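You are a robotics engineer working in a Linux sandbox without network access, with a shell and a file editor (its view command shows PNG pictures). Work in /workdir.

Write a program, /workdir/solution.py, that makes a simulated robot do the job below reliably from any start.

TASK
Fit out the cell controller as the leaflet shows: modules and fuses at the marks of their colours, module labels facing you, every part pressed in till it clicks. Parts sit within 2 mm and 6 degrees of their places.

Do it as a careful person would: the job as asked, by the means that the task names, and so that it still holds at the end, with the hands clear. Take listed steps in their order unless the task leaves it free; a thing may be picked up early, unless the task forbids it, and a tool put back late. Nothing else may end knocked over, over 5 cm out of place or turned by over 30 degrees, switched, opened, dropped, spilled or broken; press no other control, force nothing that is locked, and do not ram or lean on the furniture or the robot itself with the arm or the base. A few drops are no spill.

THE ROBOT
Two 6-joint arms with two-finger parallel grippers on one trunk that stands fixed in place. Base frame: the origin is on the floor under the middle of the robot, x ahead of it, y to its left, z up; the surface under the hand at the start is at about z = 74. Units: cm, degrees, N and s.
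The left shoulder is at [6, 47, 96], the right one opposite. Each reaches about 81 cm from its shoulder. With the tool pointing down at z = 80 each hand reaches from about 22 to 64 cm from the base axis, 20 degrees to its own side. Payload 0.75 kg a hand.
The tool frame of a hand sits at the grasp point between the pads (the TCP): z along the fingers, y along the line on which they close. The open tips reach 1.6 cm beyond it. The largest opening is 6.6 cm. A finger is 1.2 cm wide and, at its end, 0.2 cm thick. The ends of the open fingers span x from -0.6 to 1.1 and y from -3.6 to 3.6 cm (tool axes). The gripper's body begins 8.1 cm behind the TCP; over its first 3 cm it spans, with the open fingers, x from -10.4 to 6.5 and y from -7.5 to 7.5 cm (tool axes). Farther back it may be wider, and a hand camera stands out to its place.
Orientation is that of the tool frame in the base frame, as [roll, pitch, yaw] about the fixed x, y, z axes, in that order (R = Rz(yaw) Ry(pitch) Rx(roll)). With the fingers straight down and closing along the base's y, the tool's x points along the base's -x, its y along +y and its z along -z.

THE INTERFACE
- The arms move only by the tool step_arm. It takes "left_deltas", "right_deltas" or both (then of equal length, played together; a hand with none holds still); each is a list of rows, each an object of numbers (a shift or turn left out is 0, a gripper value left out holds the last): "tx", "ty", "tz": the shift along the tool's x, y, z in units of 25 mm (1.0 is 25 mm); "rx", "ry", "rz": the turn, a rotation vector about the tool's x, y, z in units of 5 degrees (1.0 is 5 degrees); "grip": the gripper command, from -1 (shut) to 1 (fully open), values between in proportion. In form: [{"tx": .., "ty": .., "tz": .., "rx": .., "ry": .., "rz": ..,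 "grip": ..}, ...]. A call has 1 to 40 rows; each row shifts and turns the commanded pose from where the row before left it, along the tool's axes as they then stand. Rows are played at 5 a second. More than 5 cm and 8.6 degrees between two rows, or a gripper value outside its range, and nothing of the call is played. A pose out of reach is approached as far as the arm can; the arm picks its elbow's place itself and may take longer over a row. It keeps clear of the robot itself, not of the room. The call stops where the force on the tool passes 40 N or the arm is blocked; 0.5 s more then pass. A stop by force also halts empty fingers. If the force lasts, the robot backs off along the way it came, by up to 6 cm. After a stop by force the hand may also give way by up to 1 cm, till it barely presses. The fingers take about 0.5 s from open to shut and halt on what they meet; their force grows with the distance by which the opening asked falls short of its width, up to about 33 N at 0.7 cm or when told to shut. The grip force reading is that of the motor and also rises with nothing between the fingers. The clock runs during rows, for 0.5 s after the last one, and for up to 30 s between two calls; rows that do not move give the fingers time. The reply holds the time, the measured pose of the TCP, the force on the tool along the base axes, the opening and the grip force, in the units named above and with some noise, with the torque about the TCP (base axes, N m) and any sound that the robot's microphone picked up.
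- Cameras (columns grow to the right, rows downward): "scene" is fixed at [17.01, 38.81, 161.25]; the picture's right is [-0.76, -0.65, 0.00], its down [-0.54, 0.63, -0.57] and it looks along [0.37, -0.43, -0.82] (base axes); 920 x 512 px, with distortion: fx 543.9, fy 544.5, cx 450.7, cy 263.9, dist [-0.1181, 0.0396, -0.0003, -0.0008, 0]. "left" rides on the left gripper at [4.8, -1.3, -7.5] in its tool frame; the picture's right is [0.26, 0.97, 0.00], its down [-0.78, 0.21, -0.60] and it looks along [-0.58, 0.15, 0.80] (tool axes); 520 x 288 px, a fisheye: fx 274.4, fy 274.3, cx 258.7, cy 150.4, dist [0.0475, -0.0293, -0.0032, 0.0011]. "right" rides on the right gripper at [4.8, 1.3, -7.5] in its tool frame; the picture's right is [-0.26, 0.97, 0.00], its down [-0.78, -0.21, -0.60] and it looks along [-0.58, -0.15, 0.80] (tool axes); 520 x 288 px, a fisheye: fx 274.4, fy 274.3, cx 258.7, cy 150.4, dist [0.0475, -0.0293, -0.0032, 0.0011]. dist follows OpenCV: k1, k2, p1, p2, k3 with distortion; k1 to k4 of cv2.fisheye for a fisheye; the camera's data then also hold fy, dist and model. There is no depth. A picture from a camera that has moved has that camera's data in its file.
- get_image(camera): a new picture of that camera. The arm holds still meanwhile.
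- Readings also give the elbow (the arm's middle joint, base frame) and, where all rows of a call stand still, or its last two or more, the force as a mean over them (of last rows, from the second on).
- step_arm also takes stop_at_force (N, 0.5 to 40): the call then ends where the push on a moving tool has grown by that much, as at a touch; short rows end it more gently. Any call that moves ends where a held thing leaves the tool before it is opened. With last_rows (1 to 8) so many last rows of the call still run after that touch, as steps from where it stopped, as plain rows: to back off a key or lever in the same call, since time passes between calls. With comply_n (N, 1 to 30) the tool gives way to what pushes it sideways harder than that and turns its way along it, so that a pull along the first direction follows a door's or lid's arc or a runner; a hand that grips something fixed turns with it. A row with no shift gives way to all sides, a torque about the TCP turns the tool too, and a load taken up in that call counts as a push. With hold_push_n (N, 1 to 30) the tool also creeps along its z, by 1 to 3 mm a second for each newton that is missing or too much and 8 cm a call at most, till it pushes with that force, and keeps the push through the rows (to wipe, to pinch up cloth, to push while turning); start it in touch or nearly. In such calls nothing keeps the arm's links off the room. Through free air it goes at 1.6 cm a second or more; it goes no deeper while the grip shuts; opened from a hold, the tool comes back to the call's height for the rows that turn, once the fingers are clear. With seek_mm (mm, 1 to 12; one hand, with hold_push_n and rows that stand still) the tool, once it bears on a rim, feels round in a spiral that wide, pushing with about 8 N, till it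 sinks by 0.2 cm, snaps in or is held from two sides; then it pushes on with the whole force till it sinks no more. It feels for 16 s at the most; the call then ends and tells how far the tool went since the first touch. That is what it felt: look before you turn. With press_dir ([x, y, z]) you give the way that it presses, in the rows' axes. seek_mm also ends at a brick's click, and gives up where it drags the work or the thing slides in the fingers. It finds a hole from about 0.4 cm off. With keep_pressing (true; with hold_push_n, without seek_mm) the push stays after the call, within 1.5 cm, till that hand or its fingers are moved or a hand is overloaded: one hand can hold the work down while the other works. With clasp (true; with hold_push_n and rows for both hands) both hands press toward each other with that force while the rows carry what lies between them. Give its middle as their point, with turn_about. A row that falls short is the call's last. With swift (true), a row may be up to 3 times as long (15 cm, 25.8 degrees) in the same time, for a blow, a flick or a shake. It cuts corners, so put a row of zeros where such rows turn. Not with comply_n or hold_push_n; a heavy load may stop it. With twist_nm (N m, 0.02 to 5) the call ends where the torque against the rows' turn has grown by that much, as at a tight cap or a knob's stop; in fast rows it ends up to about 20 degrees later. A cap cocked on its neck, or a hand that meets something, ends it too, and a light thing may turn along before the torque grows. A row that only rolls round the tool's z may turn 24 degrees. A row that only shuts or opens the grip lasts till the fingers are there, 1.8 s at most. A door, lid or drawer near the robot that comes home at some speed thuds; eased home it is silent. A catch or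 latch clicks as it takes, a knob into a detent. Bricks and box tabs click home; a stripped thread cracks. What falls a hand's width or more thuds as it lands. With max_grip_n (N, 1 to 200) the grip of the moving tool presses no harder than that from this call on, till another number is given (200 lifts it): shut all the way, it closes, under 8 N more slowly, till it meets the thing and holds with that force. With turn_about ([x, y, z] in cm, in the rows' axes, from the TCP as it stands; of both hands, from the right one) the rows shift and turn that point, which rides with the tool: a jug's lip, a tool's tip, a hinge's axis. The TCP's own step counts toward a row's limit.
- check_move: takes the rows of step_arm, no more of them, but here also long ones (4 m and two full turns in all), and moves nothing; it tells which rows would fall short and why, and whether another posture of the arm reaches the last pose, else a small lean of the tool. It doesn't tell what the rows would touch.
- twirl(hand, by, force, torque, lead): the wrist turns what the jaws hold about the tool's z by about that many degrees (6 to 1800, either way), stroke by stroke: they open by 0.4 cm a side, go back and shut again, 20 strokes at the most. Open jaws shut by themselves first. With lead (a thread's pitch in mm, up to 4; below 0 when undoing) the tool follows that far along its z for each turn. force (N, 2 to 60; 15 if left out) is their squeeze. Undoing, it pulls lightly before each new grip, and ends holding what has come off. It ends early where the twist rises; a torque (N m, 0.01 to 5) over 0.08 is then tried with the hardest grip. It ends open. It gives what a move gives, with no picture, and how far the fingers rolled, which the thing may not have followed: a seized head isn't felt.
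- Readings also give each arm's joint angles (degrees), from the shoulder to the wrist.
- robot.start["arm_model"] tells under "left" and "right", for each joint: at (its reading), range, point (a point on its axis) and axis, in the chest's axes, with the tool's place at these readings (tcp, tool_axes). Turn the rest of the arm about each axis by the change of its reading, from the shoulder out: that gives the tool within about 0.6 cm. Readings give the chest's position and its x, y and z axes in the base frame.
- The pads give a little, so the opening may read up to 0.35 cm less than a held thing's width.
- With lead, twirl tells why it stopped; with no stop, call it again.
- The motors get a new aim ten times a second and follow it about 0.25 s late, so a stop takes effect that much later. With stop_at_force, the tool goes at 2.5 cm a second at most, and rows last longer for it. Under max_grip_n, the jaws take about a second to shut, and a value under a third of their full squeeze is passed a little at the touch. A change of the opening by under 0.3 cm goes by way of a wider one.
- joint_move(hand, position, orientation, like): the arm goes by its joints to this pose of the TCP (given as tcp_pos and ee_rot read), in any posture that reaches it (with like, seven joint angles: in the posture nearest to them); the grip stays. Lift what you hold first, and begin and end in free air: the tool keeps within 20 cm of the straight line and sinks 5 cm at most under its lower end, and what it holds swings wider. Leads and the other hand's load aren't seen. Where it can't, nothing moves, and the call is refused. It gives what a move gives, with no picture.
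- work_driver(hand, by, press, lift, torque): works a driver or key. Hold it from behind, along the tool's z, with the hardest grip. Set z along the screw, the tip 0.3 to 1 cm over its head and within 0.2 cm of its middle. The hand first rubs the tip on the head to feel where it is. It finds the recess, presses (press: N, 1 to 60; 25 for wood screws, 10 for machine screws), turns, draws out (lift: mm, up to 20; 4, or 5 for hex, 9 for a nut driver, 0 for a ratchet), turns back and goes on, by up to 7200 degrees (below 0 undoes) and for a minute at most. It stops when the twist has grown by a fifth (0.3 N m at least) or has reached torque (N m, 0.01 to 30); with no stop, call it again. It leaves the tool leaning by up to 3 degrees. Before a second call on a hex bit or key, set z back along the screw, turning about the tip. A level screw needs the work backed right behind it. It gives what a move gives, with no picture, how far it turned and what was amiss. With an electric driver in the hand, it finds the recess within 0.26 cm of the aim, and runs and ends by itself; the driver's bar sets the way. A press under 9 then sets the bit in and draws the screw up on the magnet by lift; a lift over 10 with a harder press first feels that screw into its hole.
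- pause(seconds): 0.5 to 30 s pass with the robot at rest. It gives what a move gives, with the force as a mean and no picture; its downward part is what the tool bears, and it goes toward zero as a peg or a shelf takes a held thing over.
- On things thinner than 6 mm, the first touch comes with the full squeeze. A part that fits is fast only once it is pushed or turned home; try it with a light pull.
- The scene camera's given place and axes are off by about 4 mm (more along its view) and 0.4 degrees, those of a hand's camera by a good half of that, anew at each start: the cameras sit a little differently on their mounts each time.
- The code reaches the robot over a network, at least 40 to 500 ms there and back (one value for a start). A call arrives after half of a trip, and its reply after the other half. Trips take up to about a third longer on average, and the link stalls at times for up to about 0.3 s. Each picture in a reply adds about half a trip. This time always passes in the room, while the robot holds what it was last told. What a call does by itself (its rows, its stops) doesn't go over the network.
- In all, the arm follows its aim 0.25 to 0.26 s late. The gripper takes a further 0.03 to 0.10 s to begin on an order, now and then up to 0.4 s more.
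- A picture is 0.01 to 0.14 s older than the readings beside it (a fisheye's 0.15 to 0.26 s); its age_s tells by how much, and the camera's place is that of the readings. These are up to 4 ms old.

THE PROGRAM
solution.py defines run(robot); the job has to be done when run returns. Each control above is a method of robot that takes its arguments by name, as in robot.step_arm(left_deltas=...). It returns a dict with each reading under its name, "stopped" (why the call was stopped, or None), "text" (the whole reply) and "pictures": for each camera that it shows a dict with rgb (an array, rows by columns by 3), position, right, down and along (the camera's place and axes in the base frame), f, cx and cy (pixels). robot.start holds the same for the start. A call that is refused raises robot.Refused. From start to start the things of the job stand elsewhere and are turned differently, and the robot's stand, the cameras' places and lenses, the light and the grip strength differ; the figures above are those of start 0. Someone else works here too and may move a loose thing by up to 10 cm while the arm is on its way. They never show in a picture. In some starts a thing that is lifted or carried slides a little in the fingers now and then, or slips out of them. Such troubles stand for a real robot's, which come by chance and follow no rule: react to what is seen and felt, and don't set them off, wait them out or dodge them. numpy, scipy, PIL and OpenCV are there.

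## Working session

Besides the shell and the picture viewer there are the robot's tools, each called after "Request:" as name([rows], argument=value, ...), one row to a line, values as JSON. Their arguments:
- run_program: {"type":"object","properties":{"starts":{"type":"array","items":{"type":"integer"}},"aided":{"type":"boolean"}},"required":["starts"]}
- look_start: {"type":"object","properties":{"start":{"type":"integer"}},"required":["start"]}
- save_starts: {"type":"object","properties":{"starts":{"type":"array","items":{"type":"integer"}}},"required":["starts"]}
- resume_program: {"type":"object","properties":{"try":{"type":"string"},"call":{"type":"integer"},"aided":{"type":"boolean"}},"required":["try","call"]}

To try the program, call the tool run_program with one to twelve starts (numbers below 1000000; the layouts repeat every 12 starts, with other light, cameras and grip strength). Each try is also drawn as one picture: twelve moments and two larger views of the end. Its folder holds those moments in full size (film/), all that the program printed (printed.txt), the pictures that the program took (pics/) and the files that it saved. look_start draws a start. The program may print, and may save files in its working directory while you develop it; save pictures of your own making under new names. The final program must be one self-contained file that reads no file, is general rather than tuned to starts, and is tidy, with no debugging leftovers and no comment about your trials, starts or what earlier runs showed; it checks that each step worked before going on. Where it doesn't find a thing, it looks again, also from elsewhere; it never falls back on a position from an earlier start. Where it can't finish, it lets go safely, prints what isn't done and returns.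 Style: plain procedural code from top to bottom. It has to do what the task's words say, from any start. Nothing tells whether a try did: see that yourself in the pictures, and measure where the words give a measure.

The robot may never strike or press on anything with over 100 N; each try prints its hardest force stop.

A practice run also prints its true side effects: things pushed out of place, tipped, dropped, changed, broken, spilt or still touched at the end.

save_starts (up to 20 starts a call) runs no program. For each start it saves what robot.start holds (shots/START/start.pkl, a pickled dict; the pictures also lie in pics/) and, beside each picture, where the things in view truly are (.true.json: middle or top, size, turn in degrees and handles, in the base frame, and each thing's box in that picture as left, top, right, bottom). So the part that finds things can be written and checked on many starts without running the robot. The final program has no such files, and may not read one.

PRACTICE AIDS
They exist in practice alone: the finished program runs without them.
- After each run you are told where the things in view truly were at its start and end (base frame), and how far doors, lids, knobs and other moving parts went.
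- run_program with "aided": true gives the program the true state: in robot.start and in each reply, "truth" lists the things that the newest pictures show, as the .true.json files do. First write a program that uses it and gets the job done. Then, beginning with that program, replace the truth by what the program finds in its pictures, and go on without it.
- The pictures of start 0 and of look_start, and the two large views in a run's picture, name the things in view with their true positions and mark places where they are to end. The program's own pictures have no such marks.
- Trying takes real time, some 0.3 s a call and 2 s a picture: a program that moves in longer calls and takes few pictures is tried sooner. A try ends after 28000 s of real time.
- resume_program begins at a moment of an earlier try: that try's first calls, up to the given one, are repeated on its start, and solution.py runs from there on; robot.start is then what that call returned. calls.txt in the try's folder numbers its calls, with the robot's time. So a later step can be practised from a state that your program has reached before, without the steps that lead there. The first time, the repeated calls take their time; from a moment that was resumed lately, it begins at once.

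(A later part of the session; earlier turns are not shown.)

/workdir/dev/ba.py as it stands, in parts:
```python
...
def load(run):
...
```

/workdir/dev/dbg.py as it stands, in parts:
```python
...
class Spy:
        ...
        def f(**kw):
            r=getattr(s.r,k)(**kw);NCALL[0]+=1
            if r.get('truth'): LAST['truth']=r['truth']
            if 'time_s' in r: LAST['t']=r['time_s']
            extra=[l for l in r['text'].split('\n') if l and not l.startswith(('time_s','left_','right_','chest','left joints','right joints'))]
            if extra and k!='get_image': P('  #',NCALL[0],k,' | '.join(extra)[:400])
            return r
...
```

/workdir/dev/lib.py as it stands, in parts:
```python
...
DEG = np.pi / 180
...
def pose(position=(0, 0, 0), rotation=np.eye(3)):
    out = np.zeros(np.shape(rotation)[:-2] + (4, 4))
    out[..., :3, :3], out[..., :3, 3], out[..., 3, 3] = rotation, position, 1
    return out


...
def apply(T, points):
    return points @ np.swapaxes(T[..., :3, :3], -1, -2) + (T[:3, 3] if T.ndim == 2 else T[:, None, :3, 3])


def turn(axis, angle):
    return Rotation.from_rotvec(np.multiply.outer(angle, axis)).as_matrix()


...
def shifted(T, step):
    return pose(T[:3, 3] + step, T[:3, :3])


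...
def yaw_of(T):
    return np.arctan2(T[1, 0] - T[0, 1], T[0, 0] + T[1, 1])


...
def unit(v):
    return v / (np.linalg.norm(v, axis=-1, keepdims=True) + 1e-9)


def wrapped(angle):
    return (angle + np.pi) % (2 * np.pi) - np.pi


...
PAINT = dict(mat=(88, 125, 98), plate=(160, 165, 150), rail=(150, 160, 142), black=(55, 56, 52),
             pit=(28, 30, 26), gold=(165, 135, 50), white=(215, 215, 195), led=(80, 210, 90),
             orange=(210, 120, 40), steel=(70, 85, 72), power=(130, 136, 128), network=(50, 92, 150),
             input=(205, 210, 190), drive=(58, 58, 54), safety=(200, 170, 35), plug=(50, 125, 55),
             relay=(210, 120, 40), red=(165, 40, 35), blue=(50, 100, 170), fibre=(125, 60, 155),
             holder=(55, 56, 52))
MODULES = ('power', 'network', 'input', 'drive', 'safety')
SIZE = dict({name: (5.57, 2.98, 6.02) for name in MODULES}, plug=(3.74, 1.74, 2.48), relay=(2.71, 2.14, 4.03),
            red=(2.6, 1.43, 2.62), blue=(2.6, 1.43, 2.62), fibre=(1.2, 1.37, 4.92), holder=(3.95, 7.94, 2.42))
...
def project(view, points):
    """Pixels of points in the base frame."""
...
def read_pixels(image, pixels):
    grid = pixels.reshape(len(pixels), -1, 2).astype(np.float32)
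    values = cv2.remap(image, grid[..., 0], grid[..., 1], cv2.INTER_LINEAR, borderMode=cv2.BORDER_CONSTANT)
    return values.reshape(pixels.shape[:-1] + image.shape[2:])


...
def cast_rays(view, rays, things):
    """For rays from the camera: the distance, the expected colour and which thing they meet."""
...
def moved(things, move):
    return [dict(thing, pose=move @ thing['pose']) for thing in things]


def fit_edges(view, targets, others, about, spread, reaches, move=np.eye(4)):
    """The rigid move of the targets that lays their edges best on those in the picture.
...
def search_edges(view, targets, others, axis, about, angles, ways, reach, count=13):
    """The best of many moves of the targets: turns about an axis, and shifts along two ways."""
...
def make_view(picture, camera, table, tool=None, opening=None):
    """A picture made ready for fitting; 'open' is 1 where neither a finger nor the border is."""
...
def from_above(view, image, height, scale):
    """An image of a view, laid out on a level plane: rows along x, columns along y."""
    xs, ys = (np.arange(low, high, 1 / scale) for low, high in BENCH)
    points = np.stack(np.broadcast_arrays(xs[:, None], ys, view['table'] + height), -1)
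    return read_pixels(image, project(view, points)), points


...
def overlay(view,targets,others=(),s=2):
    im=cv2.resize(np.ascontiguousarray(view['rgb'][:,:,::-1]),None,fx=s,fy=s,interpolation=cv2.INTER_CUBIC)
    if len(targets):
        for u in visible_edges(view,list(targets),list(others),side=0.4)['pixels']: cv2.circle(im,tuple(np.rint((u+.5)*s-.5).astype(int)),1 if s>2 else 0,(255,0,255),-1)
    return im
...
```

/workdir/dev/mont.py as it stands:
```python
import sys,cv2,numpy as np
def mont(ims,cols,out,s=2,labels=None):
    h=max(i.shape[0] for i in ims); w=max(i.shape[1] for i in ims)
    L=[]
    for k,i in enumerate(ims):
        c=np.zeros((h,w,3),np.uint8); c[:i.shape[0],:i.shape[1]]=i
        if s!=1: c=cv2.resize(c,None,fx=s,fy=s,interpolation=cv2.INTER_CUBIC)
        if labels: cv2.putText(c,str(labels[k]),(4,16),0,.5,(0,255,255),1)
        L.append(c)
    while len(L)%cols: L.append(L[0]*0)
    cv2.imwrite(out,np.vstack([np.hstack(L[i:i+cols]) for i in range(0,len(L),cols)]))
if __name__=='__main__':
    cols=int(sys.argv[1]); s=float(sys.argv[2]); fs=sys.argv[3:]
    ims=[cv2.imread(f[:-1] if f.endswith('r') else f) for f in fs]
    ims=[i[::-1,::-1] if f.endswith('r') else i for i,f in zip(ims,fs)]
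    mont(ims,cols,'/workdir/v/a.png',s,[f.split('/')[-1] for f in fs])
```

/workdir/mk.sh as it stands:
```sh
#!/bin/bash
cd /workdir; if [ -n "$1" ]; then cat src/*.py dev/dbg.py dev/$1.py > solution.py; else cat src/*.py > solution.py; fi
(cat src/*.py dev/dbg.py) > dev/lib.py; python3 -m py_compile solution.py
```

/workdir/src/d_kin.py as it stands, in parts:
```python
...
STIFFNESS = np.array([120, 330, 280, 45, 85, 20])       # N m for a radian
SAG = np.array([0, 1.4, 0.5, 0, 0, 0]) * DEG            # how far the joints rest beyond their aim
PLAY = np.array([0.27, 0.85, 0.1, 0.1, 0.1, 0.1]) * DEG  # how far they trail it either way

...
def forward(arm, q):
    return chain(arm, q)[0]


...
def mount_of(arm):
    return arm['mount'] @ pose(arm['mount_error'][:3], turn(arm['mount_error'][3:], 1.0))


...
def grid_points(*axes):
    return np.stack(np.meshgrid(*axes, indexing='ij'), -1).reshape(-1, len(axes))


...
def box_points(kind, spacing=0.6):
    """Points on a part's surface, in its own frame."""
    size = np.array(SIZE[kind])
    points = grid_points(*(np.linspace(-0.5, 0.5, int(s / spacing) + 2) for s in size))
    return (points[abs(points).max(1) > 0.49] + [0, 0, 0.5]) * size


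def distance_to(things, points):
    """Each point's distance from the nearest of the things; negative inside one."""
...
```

```bash
cd /workdir/runs; ls; cut -c1-260 008_start7/out.txt
```

```text
002_start1
003_start0
004_start0
004_start5
004_start9
005_start3
006_start5
007_start5
008_start2
008_start7
plate [55.78 -5.81 74.  ] 0.6397455590000001
sight 7 14.1 right True 0.5 [-0.02  0.07  0.08  3.48  0.72  0.11] [-0.  0. -0.] [54.27 -4.5  73.8 ] 1.38 [0.] e [ 0.22 -0.77 -0.85  0.13  0.14 -0.17] [ 1.  1. -1.  1.  1. -1.]
sight 9 16.9 right True 0.5 [ 0.    0.09 -0.13  3.61  0.97  0.73] [-0.07 -0.06 -0.02] [54.11 -4.65 73.82] 0.83 [0. 0.] e [-0.18 -2.28 -0.12 -0.14 -0.13 -0.28] [-1. -1.  1. -1. -1. -1.]
sight 11 20.7 right True 0.3 [ 0.01  0.24 -0.04  3.79  0.75  0.44] [-0.14 -0.04 -0.02] [54.16 -4.63 73.71] 0.99 [3. 1. 5.] e [-0.07 -0.87 -0.48  0.03 -0.03  0.48] [-1.  1. -1.  1.  1.  1.]
sight 13 27.5 right True 0.3 [ 0.05 -0.56 -0.16  3.78  1.59  0.31] [-0.15  0.07 -0.15] [53.96 -4.72 74.69] 1.23 [4. 6. 2.] e [ 0.29 -2.09 -0.39 -0.05 -0.07 -0.31] [ 1. -1.  1. -1. -1. -1.]
sight 15 30.1 right True 0.5 [ 0.06  0.03 -0.53  3.76  1.33  0.16] [-0.14  0.04 -0.1 ] [54.11 -4.54 74.3 ] 1.34 [4. 8. 7.] e [-0.2  -0.57 -1.22  0.19  0.33  0.24] [-1.  1. -1.  1.  1.  1.]
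sight 17 33.6 right True 0.4 [ 0.09 -0.73  0.29  3.85  1.3  -0.16] [-0.15 -0.   -0.02] [53.88 -4.63 74.53] 1.67 [16.  7.  7.] e [ 0.31 -1.7  -0.17 -0.6   0.01  0.4 ] [ 1. -1.  1. -1. -1.  1.]
sight 19 36.6 right True 0.5 [ 0.09 -0.81  0.53  3.84  1.12 -0.18] [-0.14 -0.05  0.12] [53.89 -4.63 74.32] 1.67 [ 3. 10. 22.] e [ 0.33 -0.61 -1.17  0.07  0.52  0.13] [ 1.  1. -1.  1.  1.  1.]
sight 21 39.5 right True 0.4 [ 0.09 -0.72  0.5   3.8   1.08 -0.13] [-0.13 -0.04  0.11] [53.91 -4.62 74.27] 1.62 [15. 18.  2.] e [ 0.42 -2.03 -0.35 -0.44  0.13 -0.24] [ 1. -1.  1. -1. -1.  1.]
sight 23 42.2 right True 0.7 [ 0.09 -0.77  0.56  3.78  1.04 -0.1 ] [-0.12 -0.04  0.13] [53.92 -4.62 74.24] 1.58 [15.  1.  8.] e [-0.15 -0.59 -1.19  0.12  0.19 -0.42] [-1.  1. -1.  1. -1. -1.]
sight 25 45.0 right True 0.6 [ 0.09 -0.82  0.6   3.76  1.06 -0.07] [-0.14 -0.04  0.14] [53.93 -4.65 74.28] 1.51 [1. 9. 6.] e [-0.22 -2.05 -0.61  0.32  0.23 -0.77] [-1. -1.  1.  1.  1. -1.]
look 45 -20 True 27 48.2
look 62 -22 True 29 50.8
look 60 -38 True 31 53.4
look 43 -37 True 33 56.0
look 40 -5 True 35 59.6
sight 38 68.4 left True 0.3 [-0.16 -0.29 -0.    0.95  1.33 -3.11] [ 0.01 -0.03 -0.04] [54.74 -5.59 74.26] 0.39 [9. 6. 0.] e [-0.25  0.06 -2.46 -0.03  1.06  0.2 ] [-1.  1. -1.  1.  1.  1.]
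sight 40 71.1 left True 0.4 [-0.41 -0.33  0.06  1.14  1.26 -3.34] [-0.1   0.09  0.08] [54.85 -5.72 74.27] 0.23 [6. 1. 1.] e [ 0.08 -0.72 -0.32  0.09  0.12  0.13] [ 1.  1.  1.  1. -1.  1.]
sight 42 74.4 left True 0.2 [-0.38 -0.11 -0.19  1.08  1.33 -3.04] [-0.08  0.26  0.15] [55.01 -5.9  74.25] 0.0 [1. 1. 1.] e [ 0.18 -1.18 -1.15 -0.22  0.51 -0.4 ] [ 1.  1. -1. -1.  1. -1.]
sight 44 81.0 left True 0.4 [-0.37 -0.17  0.07  1.04  1.1  -3.01] [-0.08  0.31  0.13] [55.01 -5.9  74.23] -0.0 [2. 1. 0.] e [-0.41 -0.71 -1.    0.27 -0.2   0.24] [-1.  1. -1.  1. -1.  1.]
sight 46 83.6 left True 0.3 [-0.38 -0.14  0.05  1.04  1.04 -3.02] [-0.07  0.34  0.07] [55.01 -5.9  74.27] 0.04 [1. 3. 6.] e [ 0.22 -2.05 -0.82  0.03  0.35 -0.4 ] [ 1. -1.  1. -1.  1. -1.]
sight 48 86.5 left True 0.4 [-0.34 -0.24  0.31  1.    0.9  -3.01] [-0.08  0.34  0.05] [54.97 -5.86 74.25] 0.05 [3. 7. 4.] e [-0.32 -2.38 -0.1   0.35 -0.33 -0.02] [-1. -1.  1.  1. -1. -1.]
sight 50 89.5 left True 0.3 [-0.33 -0.38  0.56  1.    0.81 -3.01] [-0.08  0.32  0.1 ] [54.96 -5.82 74.2 ] 0.07 [7. 4. 3.] e [-0.46 -0.82 -0.87  0.14  0.45 -0.2 ] [-1.  1. -1. -1.  1. -1.]
sight 52 92.0 left True 0.4 [-0.25 -0.13  0.29  0.92  0.82 -2.88] [-0.09  0.33  0.06] [55.02 -5.86 74.13] 0.02 [4. 5. 5.] e [-0.52 -0.92 -0.59  0.79 -0.12 -0.42] [-1.  1. -1.  1. -1.  1.]
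sight 54 94.4 left True 0.5 [-0.25 -0.15  0.33  0.95  0.79 -2.84] [-0.09  0.33  0.08] [55.02 -5.86 74.12] -0.01 [3. 6. 6.] e [ 0.22 -0.29 -2.44 -0.2   0.9   1.12] [ 1.  1. -1. -1.  1.  1.]
sight 56 96.9 left True 0.6 [-0.24 -0.16  0.34  0.94  0.78 -2.83] [-0.09  0.33  0.06] [55.02 -5.86 74.13] -0.0 [6. 5. 1.] e [ 0.31 -2.69  0.13 -0.09  0.01  0.3 ] [ 1. -1.  1. -1. -1.  1.]
look 44 8 True 58 99.8
look 60 14 True 60 102.5
look 66 22 True 62 104.7
look 50 22 True 64 107.3
look 40 24 True 66 109.5
[8, 8, 3, 31, 1, 22, 12, 1, 9, 7, 1, 5, 3, 5, 7, 6, 3, 6, 5, 1]
```

```bash
cd /workdir/src; python3 - <<'E'
s=open('d_kin.py').read()
s=s.replace("SAG = np.array([0, 1.4, 0.5, 0, 0, 0]) * DEG ","SAG = np.array([0, 1.4, 0.7, 0, 0, 0]) * DEG ")
s=s.replace("np.array([0.27, 0.85, 0.1, 0.1, 0.1, 0.1]) * DEG ","np.array([0.27, 0.8, 0.35, 0.15, 0.15, 0.2]) * DEG ")
open('d_kin.py','w').write(s)
E
cat > f_find.py <<'E'
# ---------------------------------------------------------------- finding the parts

HUES = dict(mat=[(88, 125, 98)], neutral=[(130, 134, 128), (134, 134, 120)], blue=[(50, 95, 160)],
            yellow=[(200, 170, 35)], orange=[(210, 120, 40)], red=[(165, 40, 35)], purple=[(125, 60, 155)],
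            green=[(50, 125, 55)])
HUE_OF = dict(power='neutral', network='blue', input='neutral', drive='neutral', safety='yellow', plug='green',
              relay='orange', red='red', blue='blue', fibre='purple', holder='neutral')
GREYS = dict(drive=(0, 112), power=(112, 172), input=(172, 400))


def hue_table():
    """For every colour, in 64 steps a channel, the hue that it is nearest to in shade or gloss."""
    def features(rgb):
        return (rgb - rgb.mean(-1, keepdims=True)) / (rgb.max(-1, keepdims=True) + 25)
    colours = features(grid_points(*[np.arange(2, 256, 4.0)] * 3)).astype('f4')
    nearest = []
    for name, paints in HUES.items():
        glosses = (0,) if name in ('mat', 'green') else (0, 25)
        samples = [np.multiply(p, shade) + gloss for p in paints for shade in (0.45, 1.0) for gloss in glosses]
        nearest.append(np.min([((colours - features(s)) ** 2).sum(1) for s in samples], 0))
    return np.argmin(nearest, 0).astype(np.uint8).reshape(64, 64, 64)


HUE_TABLE = hue_table()


def hue_map(view, hue):
    if 'hues' not in view:
        view['hues'] = HUE_TABLE[tuple(np.moveaxis(np.clip(view['image'] / 4, 0, 63).astype(int), -1, 0))]
    wanted = [list(HUES).index(h) for h in (('green', 'orange') if hue == 'green' else (hue,))]
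    return np.isin(view['hues'], wanted) * view['open']


def resting_poses(kind, fallen):
    """How a part stands on a level surface, or the ways that it can lie there, about its middle."""
    size = np.array(SIZE[kind])
    ways = [np.eye(3)]
    if fallen:
        ways = [turn(X, np.pi / 2), turn(Y, np.pi / 2), turn(X, np.pi)]
        ways += [turn(Y, -np.pi / 2)] * (kind in MODULES)
    return [pose(abs(R[2] @ size) / 2 * Z, R) @ pose(-size[2] / 2 * Z) for R in ways]


def middle_of(part):
    return apply(part['pose'], SIZE[part['kind']][2] / 2 * Z)


def paint_check(view, part, others):
    """The share of a part's painted faces that show its hue, and the brightness of their upper ones."""
    origin, paint = view['camera'][:3, 3], np.array(PAINT[part['kind']], float)
    points = box_points(part['kind'], 0.3 if part['kind'] == 'fibre' else 0.45)
    points = apply(part['pose'], (points - SIZE[part['kind']][2] * 0.6 * Z) * 0.85 + SIZE[part['kind']][2] * 0.6 * Z)
    if part['kind'] == 'fibre':
        points = apply(part['pose'], grid_points([-0.45, 0.45], np.linspace(-0.5, 0.5, 5), [4.6, 4.85]))
    pixels = project(view, points)
    _, colour, owner = cast_rays(view, unit(points - origin), [part] + others)
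    painted = (owner == 0) & (unit(colour) @ unit(paint) > 0.99999) & (read_pixels(view['open'], pixels) > 0.99)
    if painted.sum() < 8:
        return 0.0, 0.0
    light = (colour[:, 1] / paint[1])[painted]
    brightness = read_pixels(view['image'], pixels[painted])[:, 1] / light
    upper = light > min(0.9, light.max() - 0.01)
    return read_pixels(hue_map(view, HUE_OF[part['kind']]), pixels[painted]).mean(), np.median(brightness[upper])


def refit(view, part, others, shift=0.5, twist=8 * DEG, reaches=(5, 3, 2), lean=0.2 * DEG):
    """A part that rests on the bench, fitted anew, with 'quality' from 0 to 1 for how well it shows."""
    fit = fit_edges(view, [part], others, middle_of(part), [shift, shift, 0.1, lean, lean, twist], reaches)
    part = dict(part, pose=fit['move'] @ part['pose'], count=fit['count'])
    share, part['brightness'] = paint_check(view, part, others)
    low, high = GREYS.get(part['kind'], (0, 125 if part['kind'] == 'holder' else 999))
    fitting = fit['count'] >= (8 if part['kind'] == 'fibre' else 14) and low <= part['brightness'] < high
    part['quality'] = fit['share'] * min(1, share / 0.75) * fitting
    return part


def spots_of(view, kind, height):
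    """Places where the picture shows a patch of a part's hue and about its size."""
    scale = 4
    patch, points = from_above(view, hue_map(view, HUE_OF[kind]), height, scale)
    window = int(0.9 * min(SIZE[kind][:2]) * scale) | 1
    near = cv2.GaussianBlur(cv2.blur(patch, (window, window)), (0, 0), window / 3)
    around = cv2.blur(patch, (14 * scale + 1,) * 2)
    peaks = (near >= cv2.dilate(near, np.ones((window + 2,) * 2))) & (near > (0.2 if kind == 'fibre' else 0.45))
    peaks &= around < 0.5
    spots = []
    for point in points[peaks][np.argsort(-near[peaks])]:
        if all(np.linalg.norm(point - other) > min(SIZE[kind][:2]) for other in spots):
            spots.append(point)
    return spots


def find_parts(view, kind, others, fallen=False, near=None, radius=12):
    """All parts of a kind that a view shows, the clearest first, apart from the known `others`."""
    found = []
    for rest in resting_poses(kind, fallen):
        rest = shifted(rest, 0.5 * Z) if kind == 'fibre' and not fallen else rest
        top = apply(rest, box_points(kind))[:, 2].max()
        for spot in spots_of(view, kind, top - 0.2 if kind == 'fibre' else 0.8 * top):
            if near is not None and np.linalg.norm((spot - near)[:2]) > radius:
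                continue
            if distance_to(others, spot - 0.3 * top * Z) < -0.2:
                continue
            part = dict(kind=kind, pose=shifted(rest, [*spot[:2], view['table']]))
            whole = fallen or kind in MODULES
            reach = 2.8 if kind == 'fibre' and fallen else 0.32 * max(SIZE[kind][:2]) + 0.2
            for angles in np.arange(-90, 270 if whole else 90, 12).reshape(-1, 15) * DEG:
                score, move = search_edges(view, [part], others, Z, middle_of(part), angles, (X, Y), reach)
                if score > 0.15:
                    found.append(refit(view, moved([part], move)[0], others))
    kept = []
    for part in sorted(found, key=lambda p: -p['quality']):
        if part['quality'] > 0.55 and distance_to(kept + others[:0], middle_of(part)) > 0.3:
            kept.append(part)
    return kept


E
cd ..; ./mk.sh exp2; cd dev; cat > ev.py <<'E'
from lib import *
import json,glob
from mont import mont
def truth(st):
    th={};out=[]
    for c in ['scene','left','right']:
        for t in json.load(open(f'/workdir/shots/{st%12}/pics/000_{c}.true.json'))['things']: th[(t['name'],tuple(t['centre']))]=t
    for (n,c),t in sorted(th.items()):
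        k={'terminal':'plug','plug-in':'fuse'}.get(n.split()[0],n.split()[0])
        out.append(dict(kind=k,pose=pose([c[0],c[1],t['foot_top_z'][0]],turn(Z,(t['yaw']+90)*DEG))))
    return out
def views(run):
    cell=pickle.load(open(f'/workdir/runs/{run}/cell.pkl','rb'));out=[]
    for side,q,op,v in pickle.load(open(f'/workdir/runs/{run}/views.pkl','rb')):
        if side=='scene': out.append(make_view(v,v['camera'],cell['table']));continue
        arm=cell['arms'][side=='right'];T=forward(arm,q+arm['offset']);out.append(make_view(v,T@mount_of(arm),cell['table'],T,op))
    return cell,out
if __name__=='__main__':
  ims=[]
  for run in sys.argv[1:]:
    cell,V=views(run);TT=truth(int(run.split('start')[1]));side=[s for s,*_ in pickle.load(open(f'/workdir/runs/{run}/views.pkl','rb'))]
    idx=[i for i in range(len(V)) if i in range(10,15) or i>=25]
    for i in idx:
        v=V[i];t=time.time();F=[];o=[]
        for k in SIZE:
            for p in find_parts(v,k,[cell['plate']]):
                F.append(p);c=[t for t in TT if t['kind']==k or t['kind']=='fuse' and k in('red','blue')]
                d=min([(np.linalg.norm((t['pose']-p['pose'])[:2,3]),wrapped(yaw_of(t['pose'])-yaw_of(p['pose']))/DEG) for t in c],default=(0,0))
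                o.append(f"{k[:3]} {p['quality']:.2f}"+(f" b{p['brightness']:.0f}" if HUE_OF[k]=='neutral' else '')+(f" !{d[0]:.1f},{d[1]:.0f}" if d[0]>.35 or abs(d[1])>3 else ''))
        print(run,i,round(time.time()-t,1),'; '.join(o));ims.append(overlay(v,F,[cell['plate']],1)[:288,:520])
        if i in(11,26): ims.append(np.array([(98,125,88),(128,128,128),(200,80,0),(0,220,220),(0,120,250),(0,0,200),(200,0,200),(0,200,0)],'u1')[v['hues']])
  mont(ims[:12],3,'../v/a.png',1)
E
python3 ev.py 008_start7 008_start2
```

```text
008_start7 10 1.7 dri 0.58 b55 !0.6,-2; plu 0.78; plu 0.71 !0.5,-1; rel 1.00 !0.6,-0; rel 1.00 !0.5,-1; red 1.00 !0.5,-0; hol 0.61 b51
008_start7 11 0.9 plu 0.72 !0.4,-1; rel 1.00 !0.4,-1; rel 0.96 !0.4,-0; red 1.00 !0.4,1; hol 0.58 b52
008_start7 12 1.4 pow 0.60 b127 !15.9,35; plu 0.81 !0.5,1; plu 0.58 !0.4,0; rel 0.68 !0.4,-55; red 1.00 !0.5,1; blu 1.00 !0.5,-1
008_start7 13 1.6 pow 0.58 b144 !1.0,0; plu 0.87 !0.7,-1; plu 0.69 !0.7,-0; rel 0.92 !0.8,-0; red 0.77 !0.7,0
008_start7 14 2.1 net 0.91 !0.4,2; dri 0.63 b59 !0.5,-0; saf 0.87 !0.5,-0; plu 0.89 !0.5,-0; plu 0.85 !0.6,-3; rel 0.92 !0.5,2; hol 0.65 b55
008_start7 25 1.9 net 0.87 !0.4,1; inp 0.80 b192 !0.4,0; plu 0.78 !0.4,1; rel 1.00 !0.4,-11; rel 0.96 !0.3,-3; rel 0.92 !0.5,-4; red 0.93 !0.5,-2; blu 1.00 !0.4,4
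008_start7 26 1.4 net 0.80 !0.4,0; inp 0.57 b176 !33.6,-167; dri 0.98 b71 !0.4,-0; hol 0.85 b63
008_start7 27 0.9 net 0.86 !0.5,0; dri 0.70 b83 !0.5,-0; saf 0.89 !0.5,-1; blu 0.68 !77.2,19; hol 1.00 b67; hol 0.61 b58
008_start7 28 2.3 net 0.91 !0.6,0; inp 0.66 b191 !0.5,0; dri 0.59 b72 !0.6,-0; dri 0.59 b70 !23.6,157; saf 0.85 !0.6,-1; rel 0.73 !0.9,-84
008_start7 29 1.6 inp 0.72 b198 !0.5,1
008_start7 30 4.9 pow 0.61 b153 !16.6,9; net 1.00 !0.5,1; inp 0.78 b195 !0.4,1; dri 0.84 b62 !0.5,-0; saf 0.93 !0.5,-2; rel 0.96 !0.5,-4
008_start2 10 1.7 net 0.62 !0.8,-0; dri 0.77 b53 !0.7,-2; saf 0.94 !0.8,-2; red 1.00
008_start2 11 1.2 saf 0.97 !0.7,1; rel 1.00 !0.5,-3; rel 0.86 !0.1,-90; rel 0.62 !0.2,-88; red 0.97 !0.4,-0; blu 1.00 !0.6,-1; hol 0.89 b52; hol 0.57 b117
008_start2 12 1.8 rel 1.00 !0.4,-1; red 0.99 !0.4,-1; blu 0.93 !0.5,-2
008_start2 13 1.5 pow 0.80 b141 !0.3,-178; dri 0.59 b94 !24.5,80; plu 0.76 !0.4,-1; plu 0.73 !0.5,-2; rel 1.00; red 1.00 !0.4,1
008_start2 14 2.4 pow 0.55 b163 !0.6,180; net 0.97 !0.7,-1; dri 0.97 b60 !0.6,0; plu 0.97; plu 0.74 !0.4,0; rel 1.00 !0.5,-0; rel 0.90 !0.5,0; hol 0.60 b54
008_start2 25 1.5 net 0.88 !0.9,-0; inp 0.68 b181 !0.8,1; plu 0.84 !0.6,1; rel 1.00 !0.6,-3; rel 1.00 !0.5,-9; red 1.00 !0.6,1; blu 1.00 !0.7,-2
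008_start2 26 1.3 net 0.86 !0.8,-0; saf 0.94 !0.8,-0; blu 1.00 !0.5,3
008_start2 27 0.9 net 0.93 !0.8,-0; inp 0.89 b220 !0.8,-1; saf 0.89 !0.8,179; hol 0.77 b59
008_start2 28 1.8 net 0.95 !0.9,-0; inp 0.90 b213 !0.9,-1; saf 0.82 !0.9,-0; plu 1.00 !0.7,3; blu 1.00 !0.7,-2
008_start2 29 1.1 net 0.94 !0.9,-0; plu 0.61 !11.4,15; rel 1.00 !0.7,-3; rel 0.98 !0.6,1; blu 1.00 !0.9,-26
008_start2 30 2.1 hol 0.89 b49; hol 0.70 b48
```

View /workdir/v/a.png

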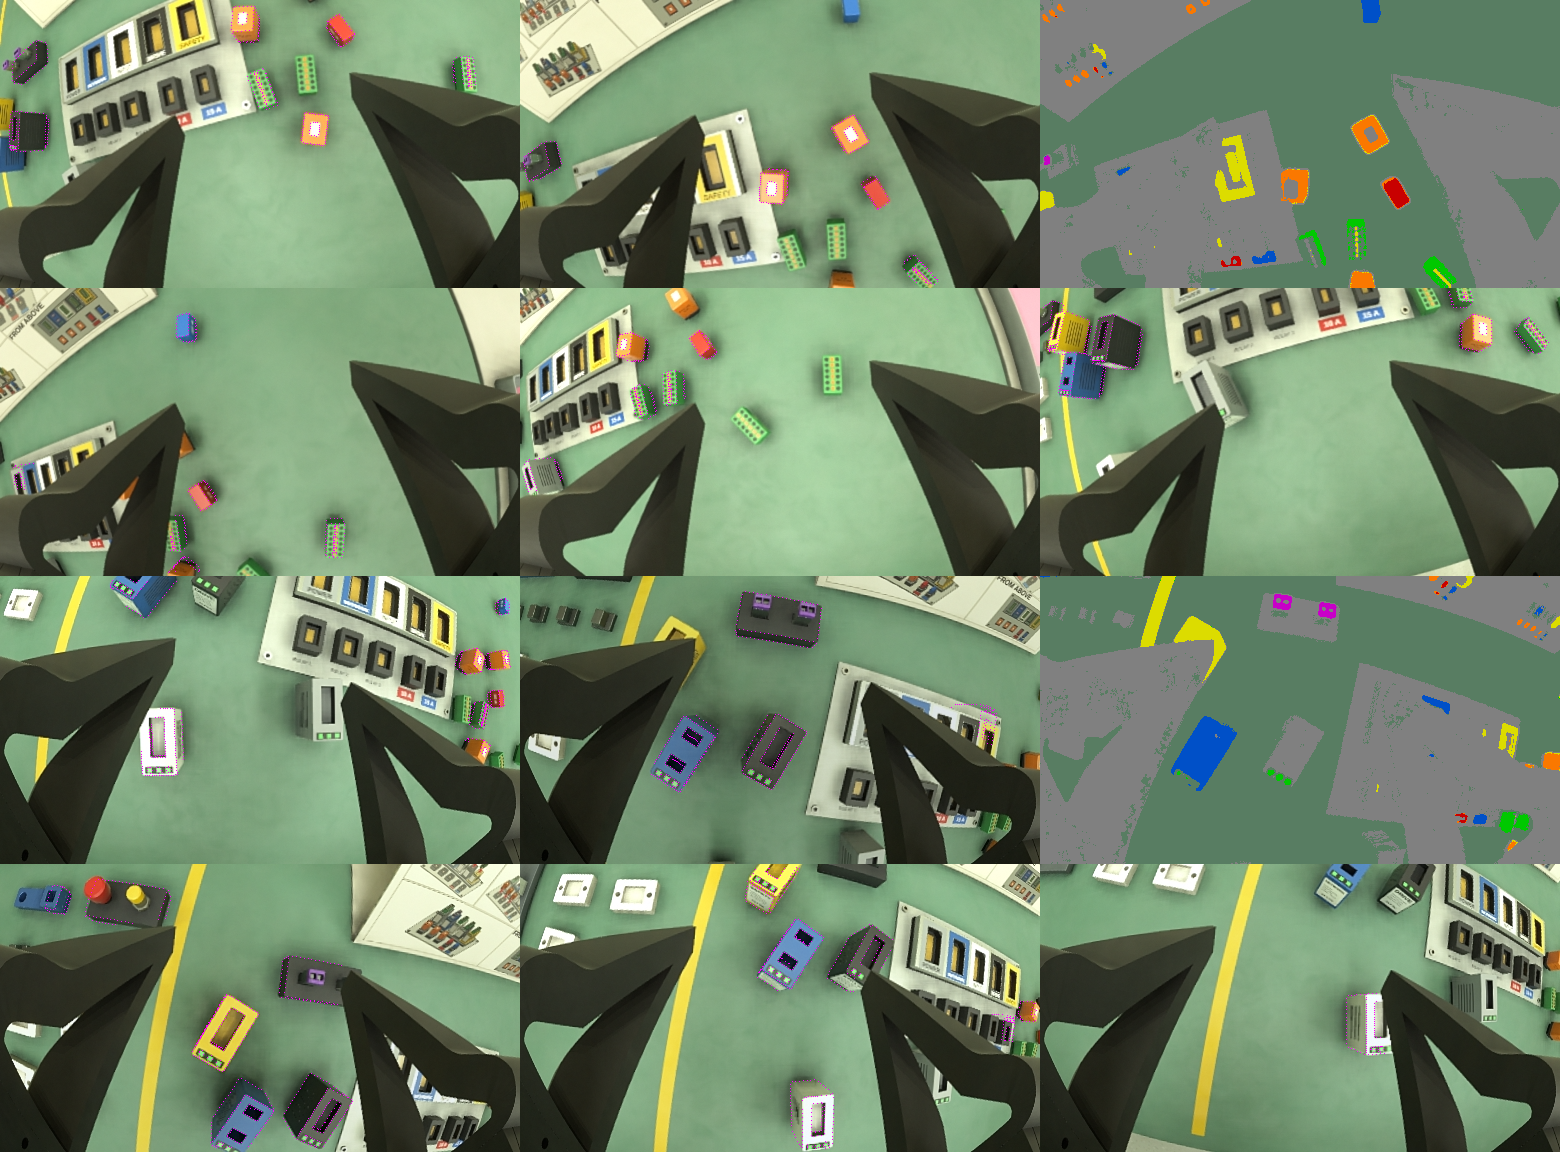

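```bash
cd /workdir/dev; cat > col.py <<'E'
from ev import *
from scipy.cluster.vq import kmeans2
D={};B={}
for run in sys.argv[1:]:
    cell,V=views(run);TT=truth(int(run.split('start')[1]))
    sh=dict((('008_start7',(-.3,.35,0)),('008_start2',(-.5,.3,0))))
    for v in V[:-1]:
        pl=cell['plate']
        cov=np.zeros((288,520),'u1')
        for t in TT:
            if t['kind']=='fuse': continue
            p=dict(t,pose=shifted(t['pose'],[0,0,cell['table']-74]));u=project(v,middle_of(p)[None])
            cv2.circle(cov,tuple(u[0].astype(int).tolist()),45,1,-1)
            if read_pixels(v['open'],u)[0]<1 or np.linalg.norm(middle_of(p)-v['camera'][:3,3])>36: continue
            s,m=search_edges(v,[p],[pl],Z,middle_of(p),[0.],(X,Y),1.0);p=moved([p],m)[0];f=fit_edges(v,[p],[pl],middle_of(p),[.3,.3,.1,.003,.003,.03],(4,2))
            B.setdefault(p['kind'],[]).append((f['share'],f['count']))
            if f['share']<.55: continue
            p=moved([p],f['move'])[0];k=p['kind'];L,W,H=SIZE[k]
            pts=apply(p['pose'],grid_points(np.linspace(-.4,.4,9)*L,np.array([-.4,.4])*W*(1 if k!='fibre' else 0),[H]))
            u=project(v,pts);c=read_pixels(v['image'],u)[read_pixels(v['open'],u)>.99]
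            if len(c)>5: D.setdefault(k,[]).append(np.r_[np.median(c,0),unit(v['camera'][:3,3]-pts.mean(0))[2]])
        G=apply(np.eye(4),np.c_[grid_points(np.arange(28,45,3.),np.arange(-15,-2,3.)),np.full(30,74.)]);u=project(v,G);ok=read_pixels(v['open'],u)>.99
        D.setdefault('mat',[]).extend(np.c_[read_pixels(v['image'],u),unit(v['camera'][:3,3]-G)[:,2]][ok])
for k,d in D.items():
    d=np.array(d);d=d[np.argsort(d[:,1])];print(k,len(d),[(*d[int(i),:3].astype(int).tolist(),round(d[int(i),3],2).item()) for i in np.linspace(0,len(d)-1,7)],np.percentile(np.array(B.get(k,[(0,0)])),[10,50],axis=0).T.ravel())
E
python3 col.py 008_start7 008_start2
```

```text
power 29 [(109, 123, 112, 0.99), (117, 130, 119, 0.95), (124, 141, 128, 0.98), (130, 149, 138, 0.88), (135, 153, 143, 0.76), (145, 160, 150, 0.88), (146, 165, 153, 0.88)] [ 0.56  0.79 29.5  84.  ]
relay 50 [(188, 119, 51, 0.99), (182, 128, 58, 0.77), (195, 130, 63, 0.77), (197, 133, 67, 0.94), (171, 138, 72, 0.65), (172, 144, 80, 0.67), (171, 157, 105, 0.81)] [ 0.91  1.   33.   56.  ]
plug 31 [(65, 115, 68, 0.77), (77, 127, 80, 0.75), (77, 130, 83, 0.81), (82, 133, 88, 0.93), (79, 134, 84, 0.97), (80, 139, 86, 0.77), (88, 146, 95, 0.77)] [ 0.55  0.7  25.5  33.5 ]
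mat 566 [(71, 87, 74, 0.68), (86, 119, 95, 0.92), (90, 125, 100, 0.81), (94, 130, 104, 0.99), (97, 134, 108, 0.94), (101, 138, 110, 0.93), (182, 196, 187, 0.87)] [0. 0. 0. 0.]
drive 23 [(48, 54, 47, 0.67), (50, 57, 50, 0.76), (53, 61, 53, 0.86), (57, 63, 56, 0.82), (60, 67, 58, 0.73), (65, 74, 66, 0.91), (74, 84, 76, 0.84)] [ 0.87  0.97 62.8  96.  ]
input 7 [(176, 192, 196, 0.97), (172, 192, 200, 0.86), (187, 197, 206, 0.84), (183, 198, 206, 0.87), (180, 199, 208, 0.89), (200, 216, 203, 0.97), (205, 220, 198, 0.9)] [ 0.76  0.9  42.4  96.  ]
network 12 [(54, 95, 134, 0.76), (57, 98, 143, 0.66), (66, 102, 141, 0.97), (70, 104, 142, 0.95), (65, 107, 156, 0.84), (76, 112, 150, 0.97), (82, 121, 164, 0.85)] [ 0.82  0.9  35.   77.  ]
fibre 1 [(99, 78, 127, 0.9), (99, 78, 127, 0.9), (99, 78, 127, 0.9), (99, 78, 127, 0.9), (99, 78, 127, 0.9), (99, 78, 127, 0.9), (99, 78, 127, 0.9)] [ 0.27  0.38  8.2  11.  ]
safety 10 [(175, 170, 60, 0.99), (164, 175, 48, 0.53), (192, 180, 48, 0.71), (196, 188, 48, 0.6), (199, 193, 59, 0.78), (180, 193, 77, 0.86), (198, 202, 48, 0.57)] [ 0.76  0.88 38.2  89.  ]
```

```bash
cd /workdir/dev; cat > z.py <<'E'
from ev import *
ims=[]
for run,idx in(('008_start7',(26,27)),('008_start2',(26,27))):
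    cell,V=views(run);TT=truth(int(run.split('start')[1]))
    for i in idx:
        v=V[i]
        for t in TT:
            if t['kind']=='fibre':
                p=dict(t,pose=shifted(t['pose'],[0,0,cell['table']-74]));s,m=search_edges(v,[p],[],Z,middle_of(p),[0.],(X,Y),1.0);p=moved([p],m)[0]
                u=project(v,apply(p['pose'],np.array([[0,0,4.]])))[0].astype(int)*6
                im=np.pad(overlay(v,[p],[],6),((130,130),(130,130),(0,0)));ims.append(im[max(u[1],0):u[1]+260,u[0]:u[0]+260])
mont(ims,4,'../v/a.png',1)
E
python3 z.py
```

```text
(no output)
```

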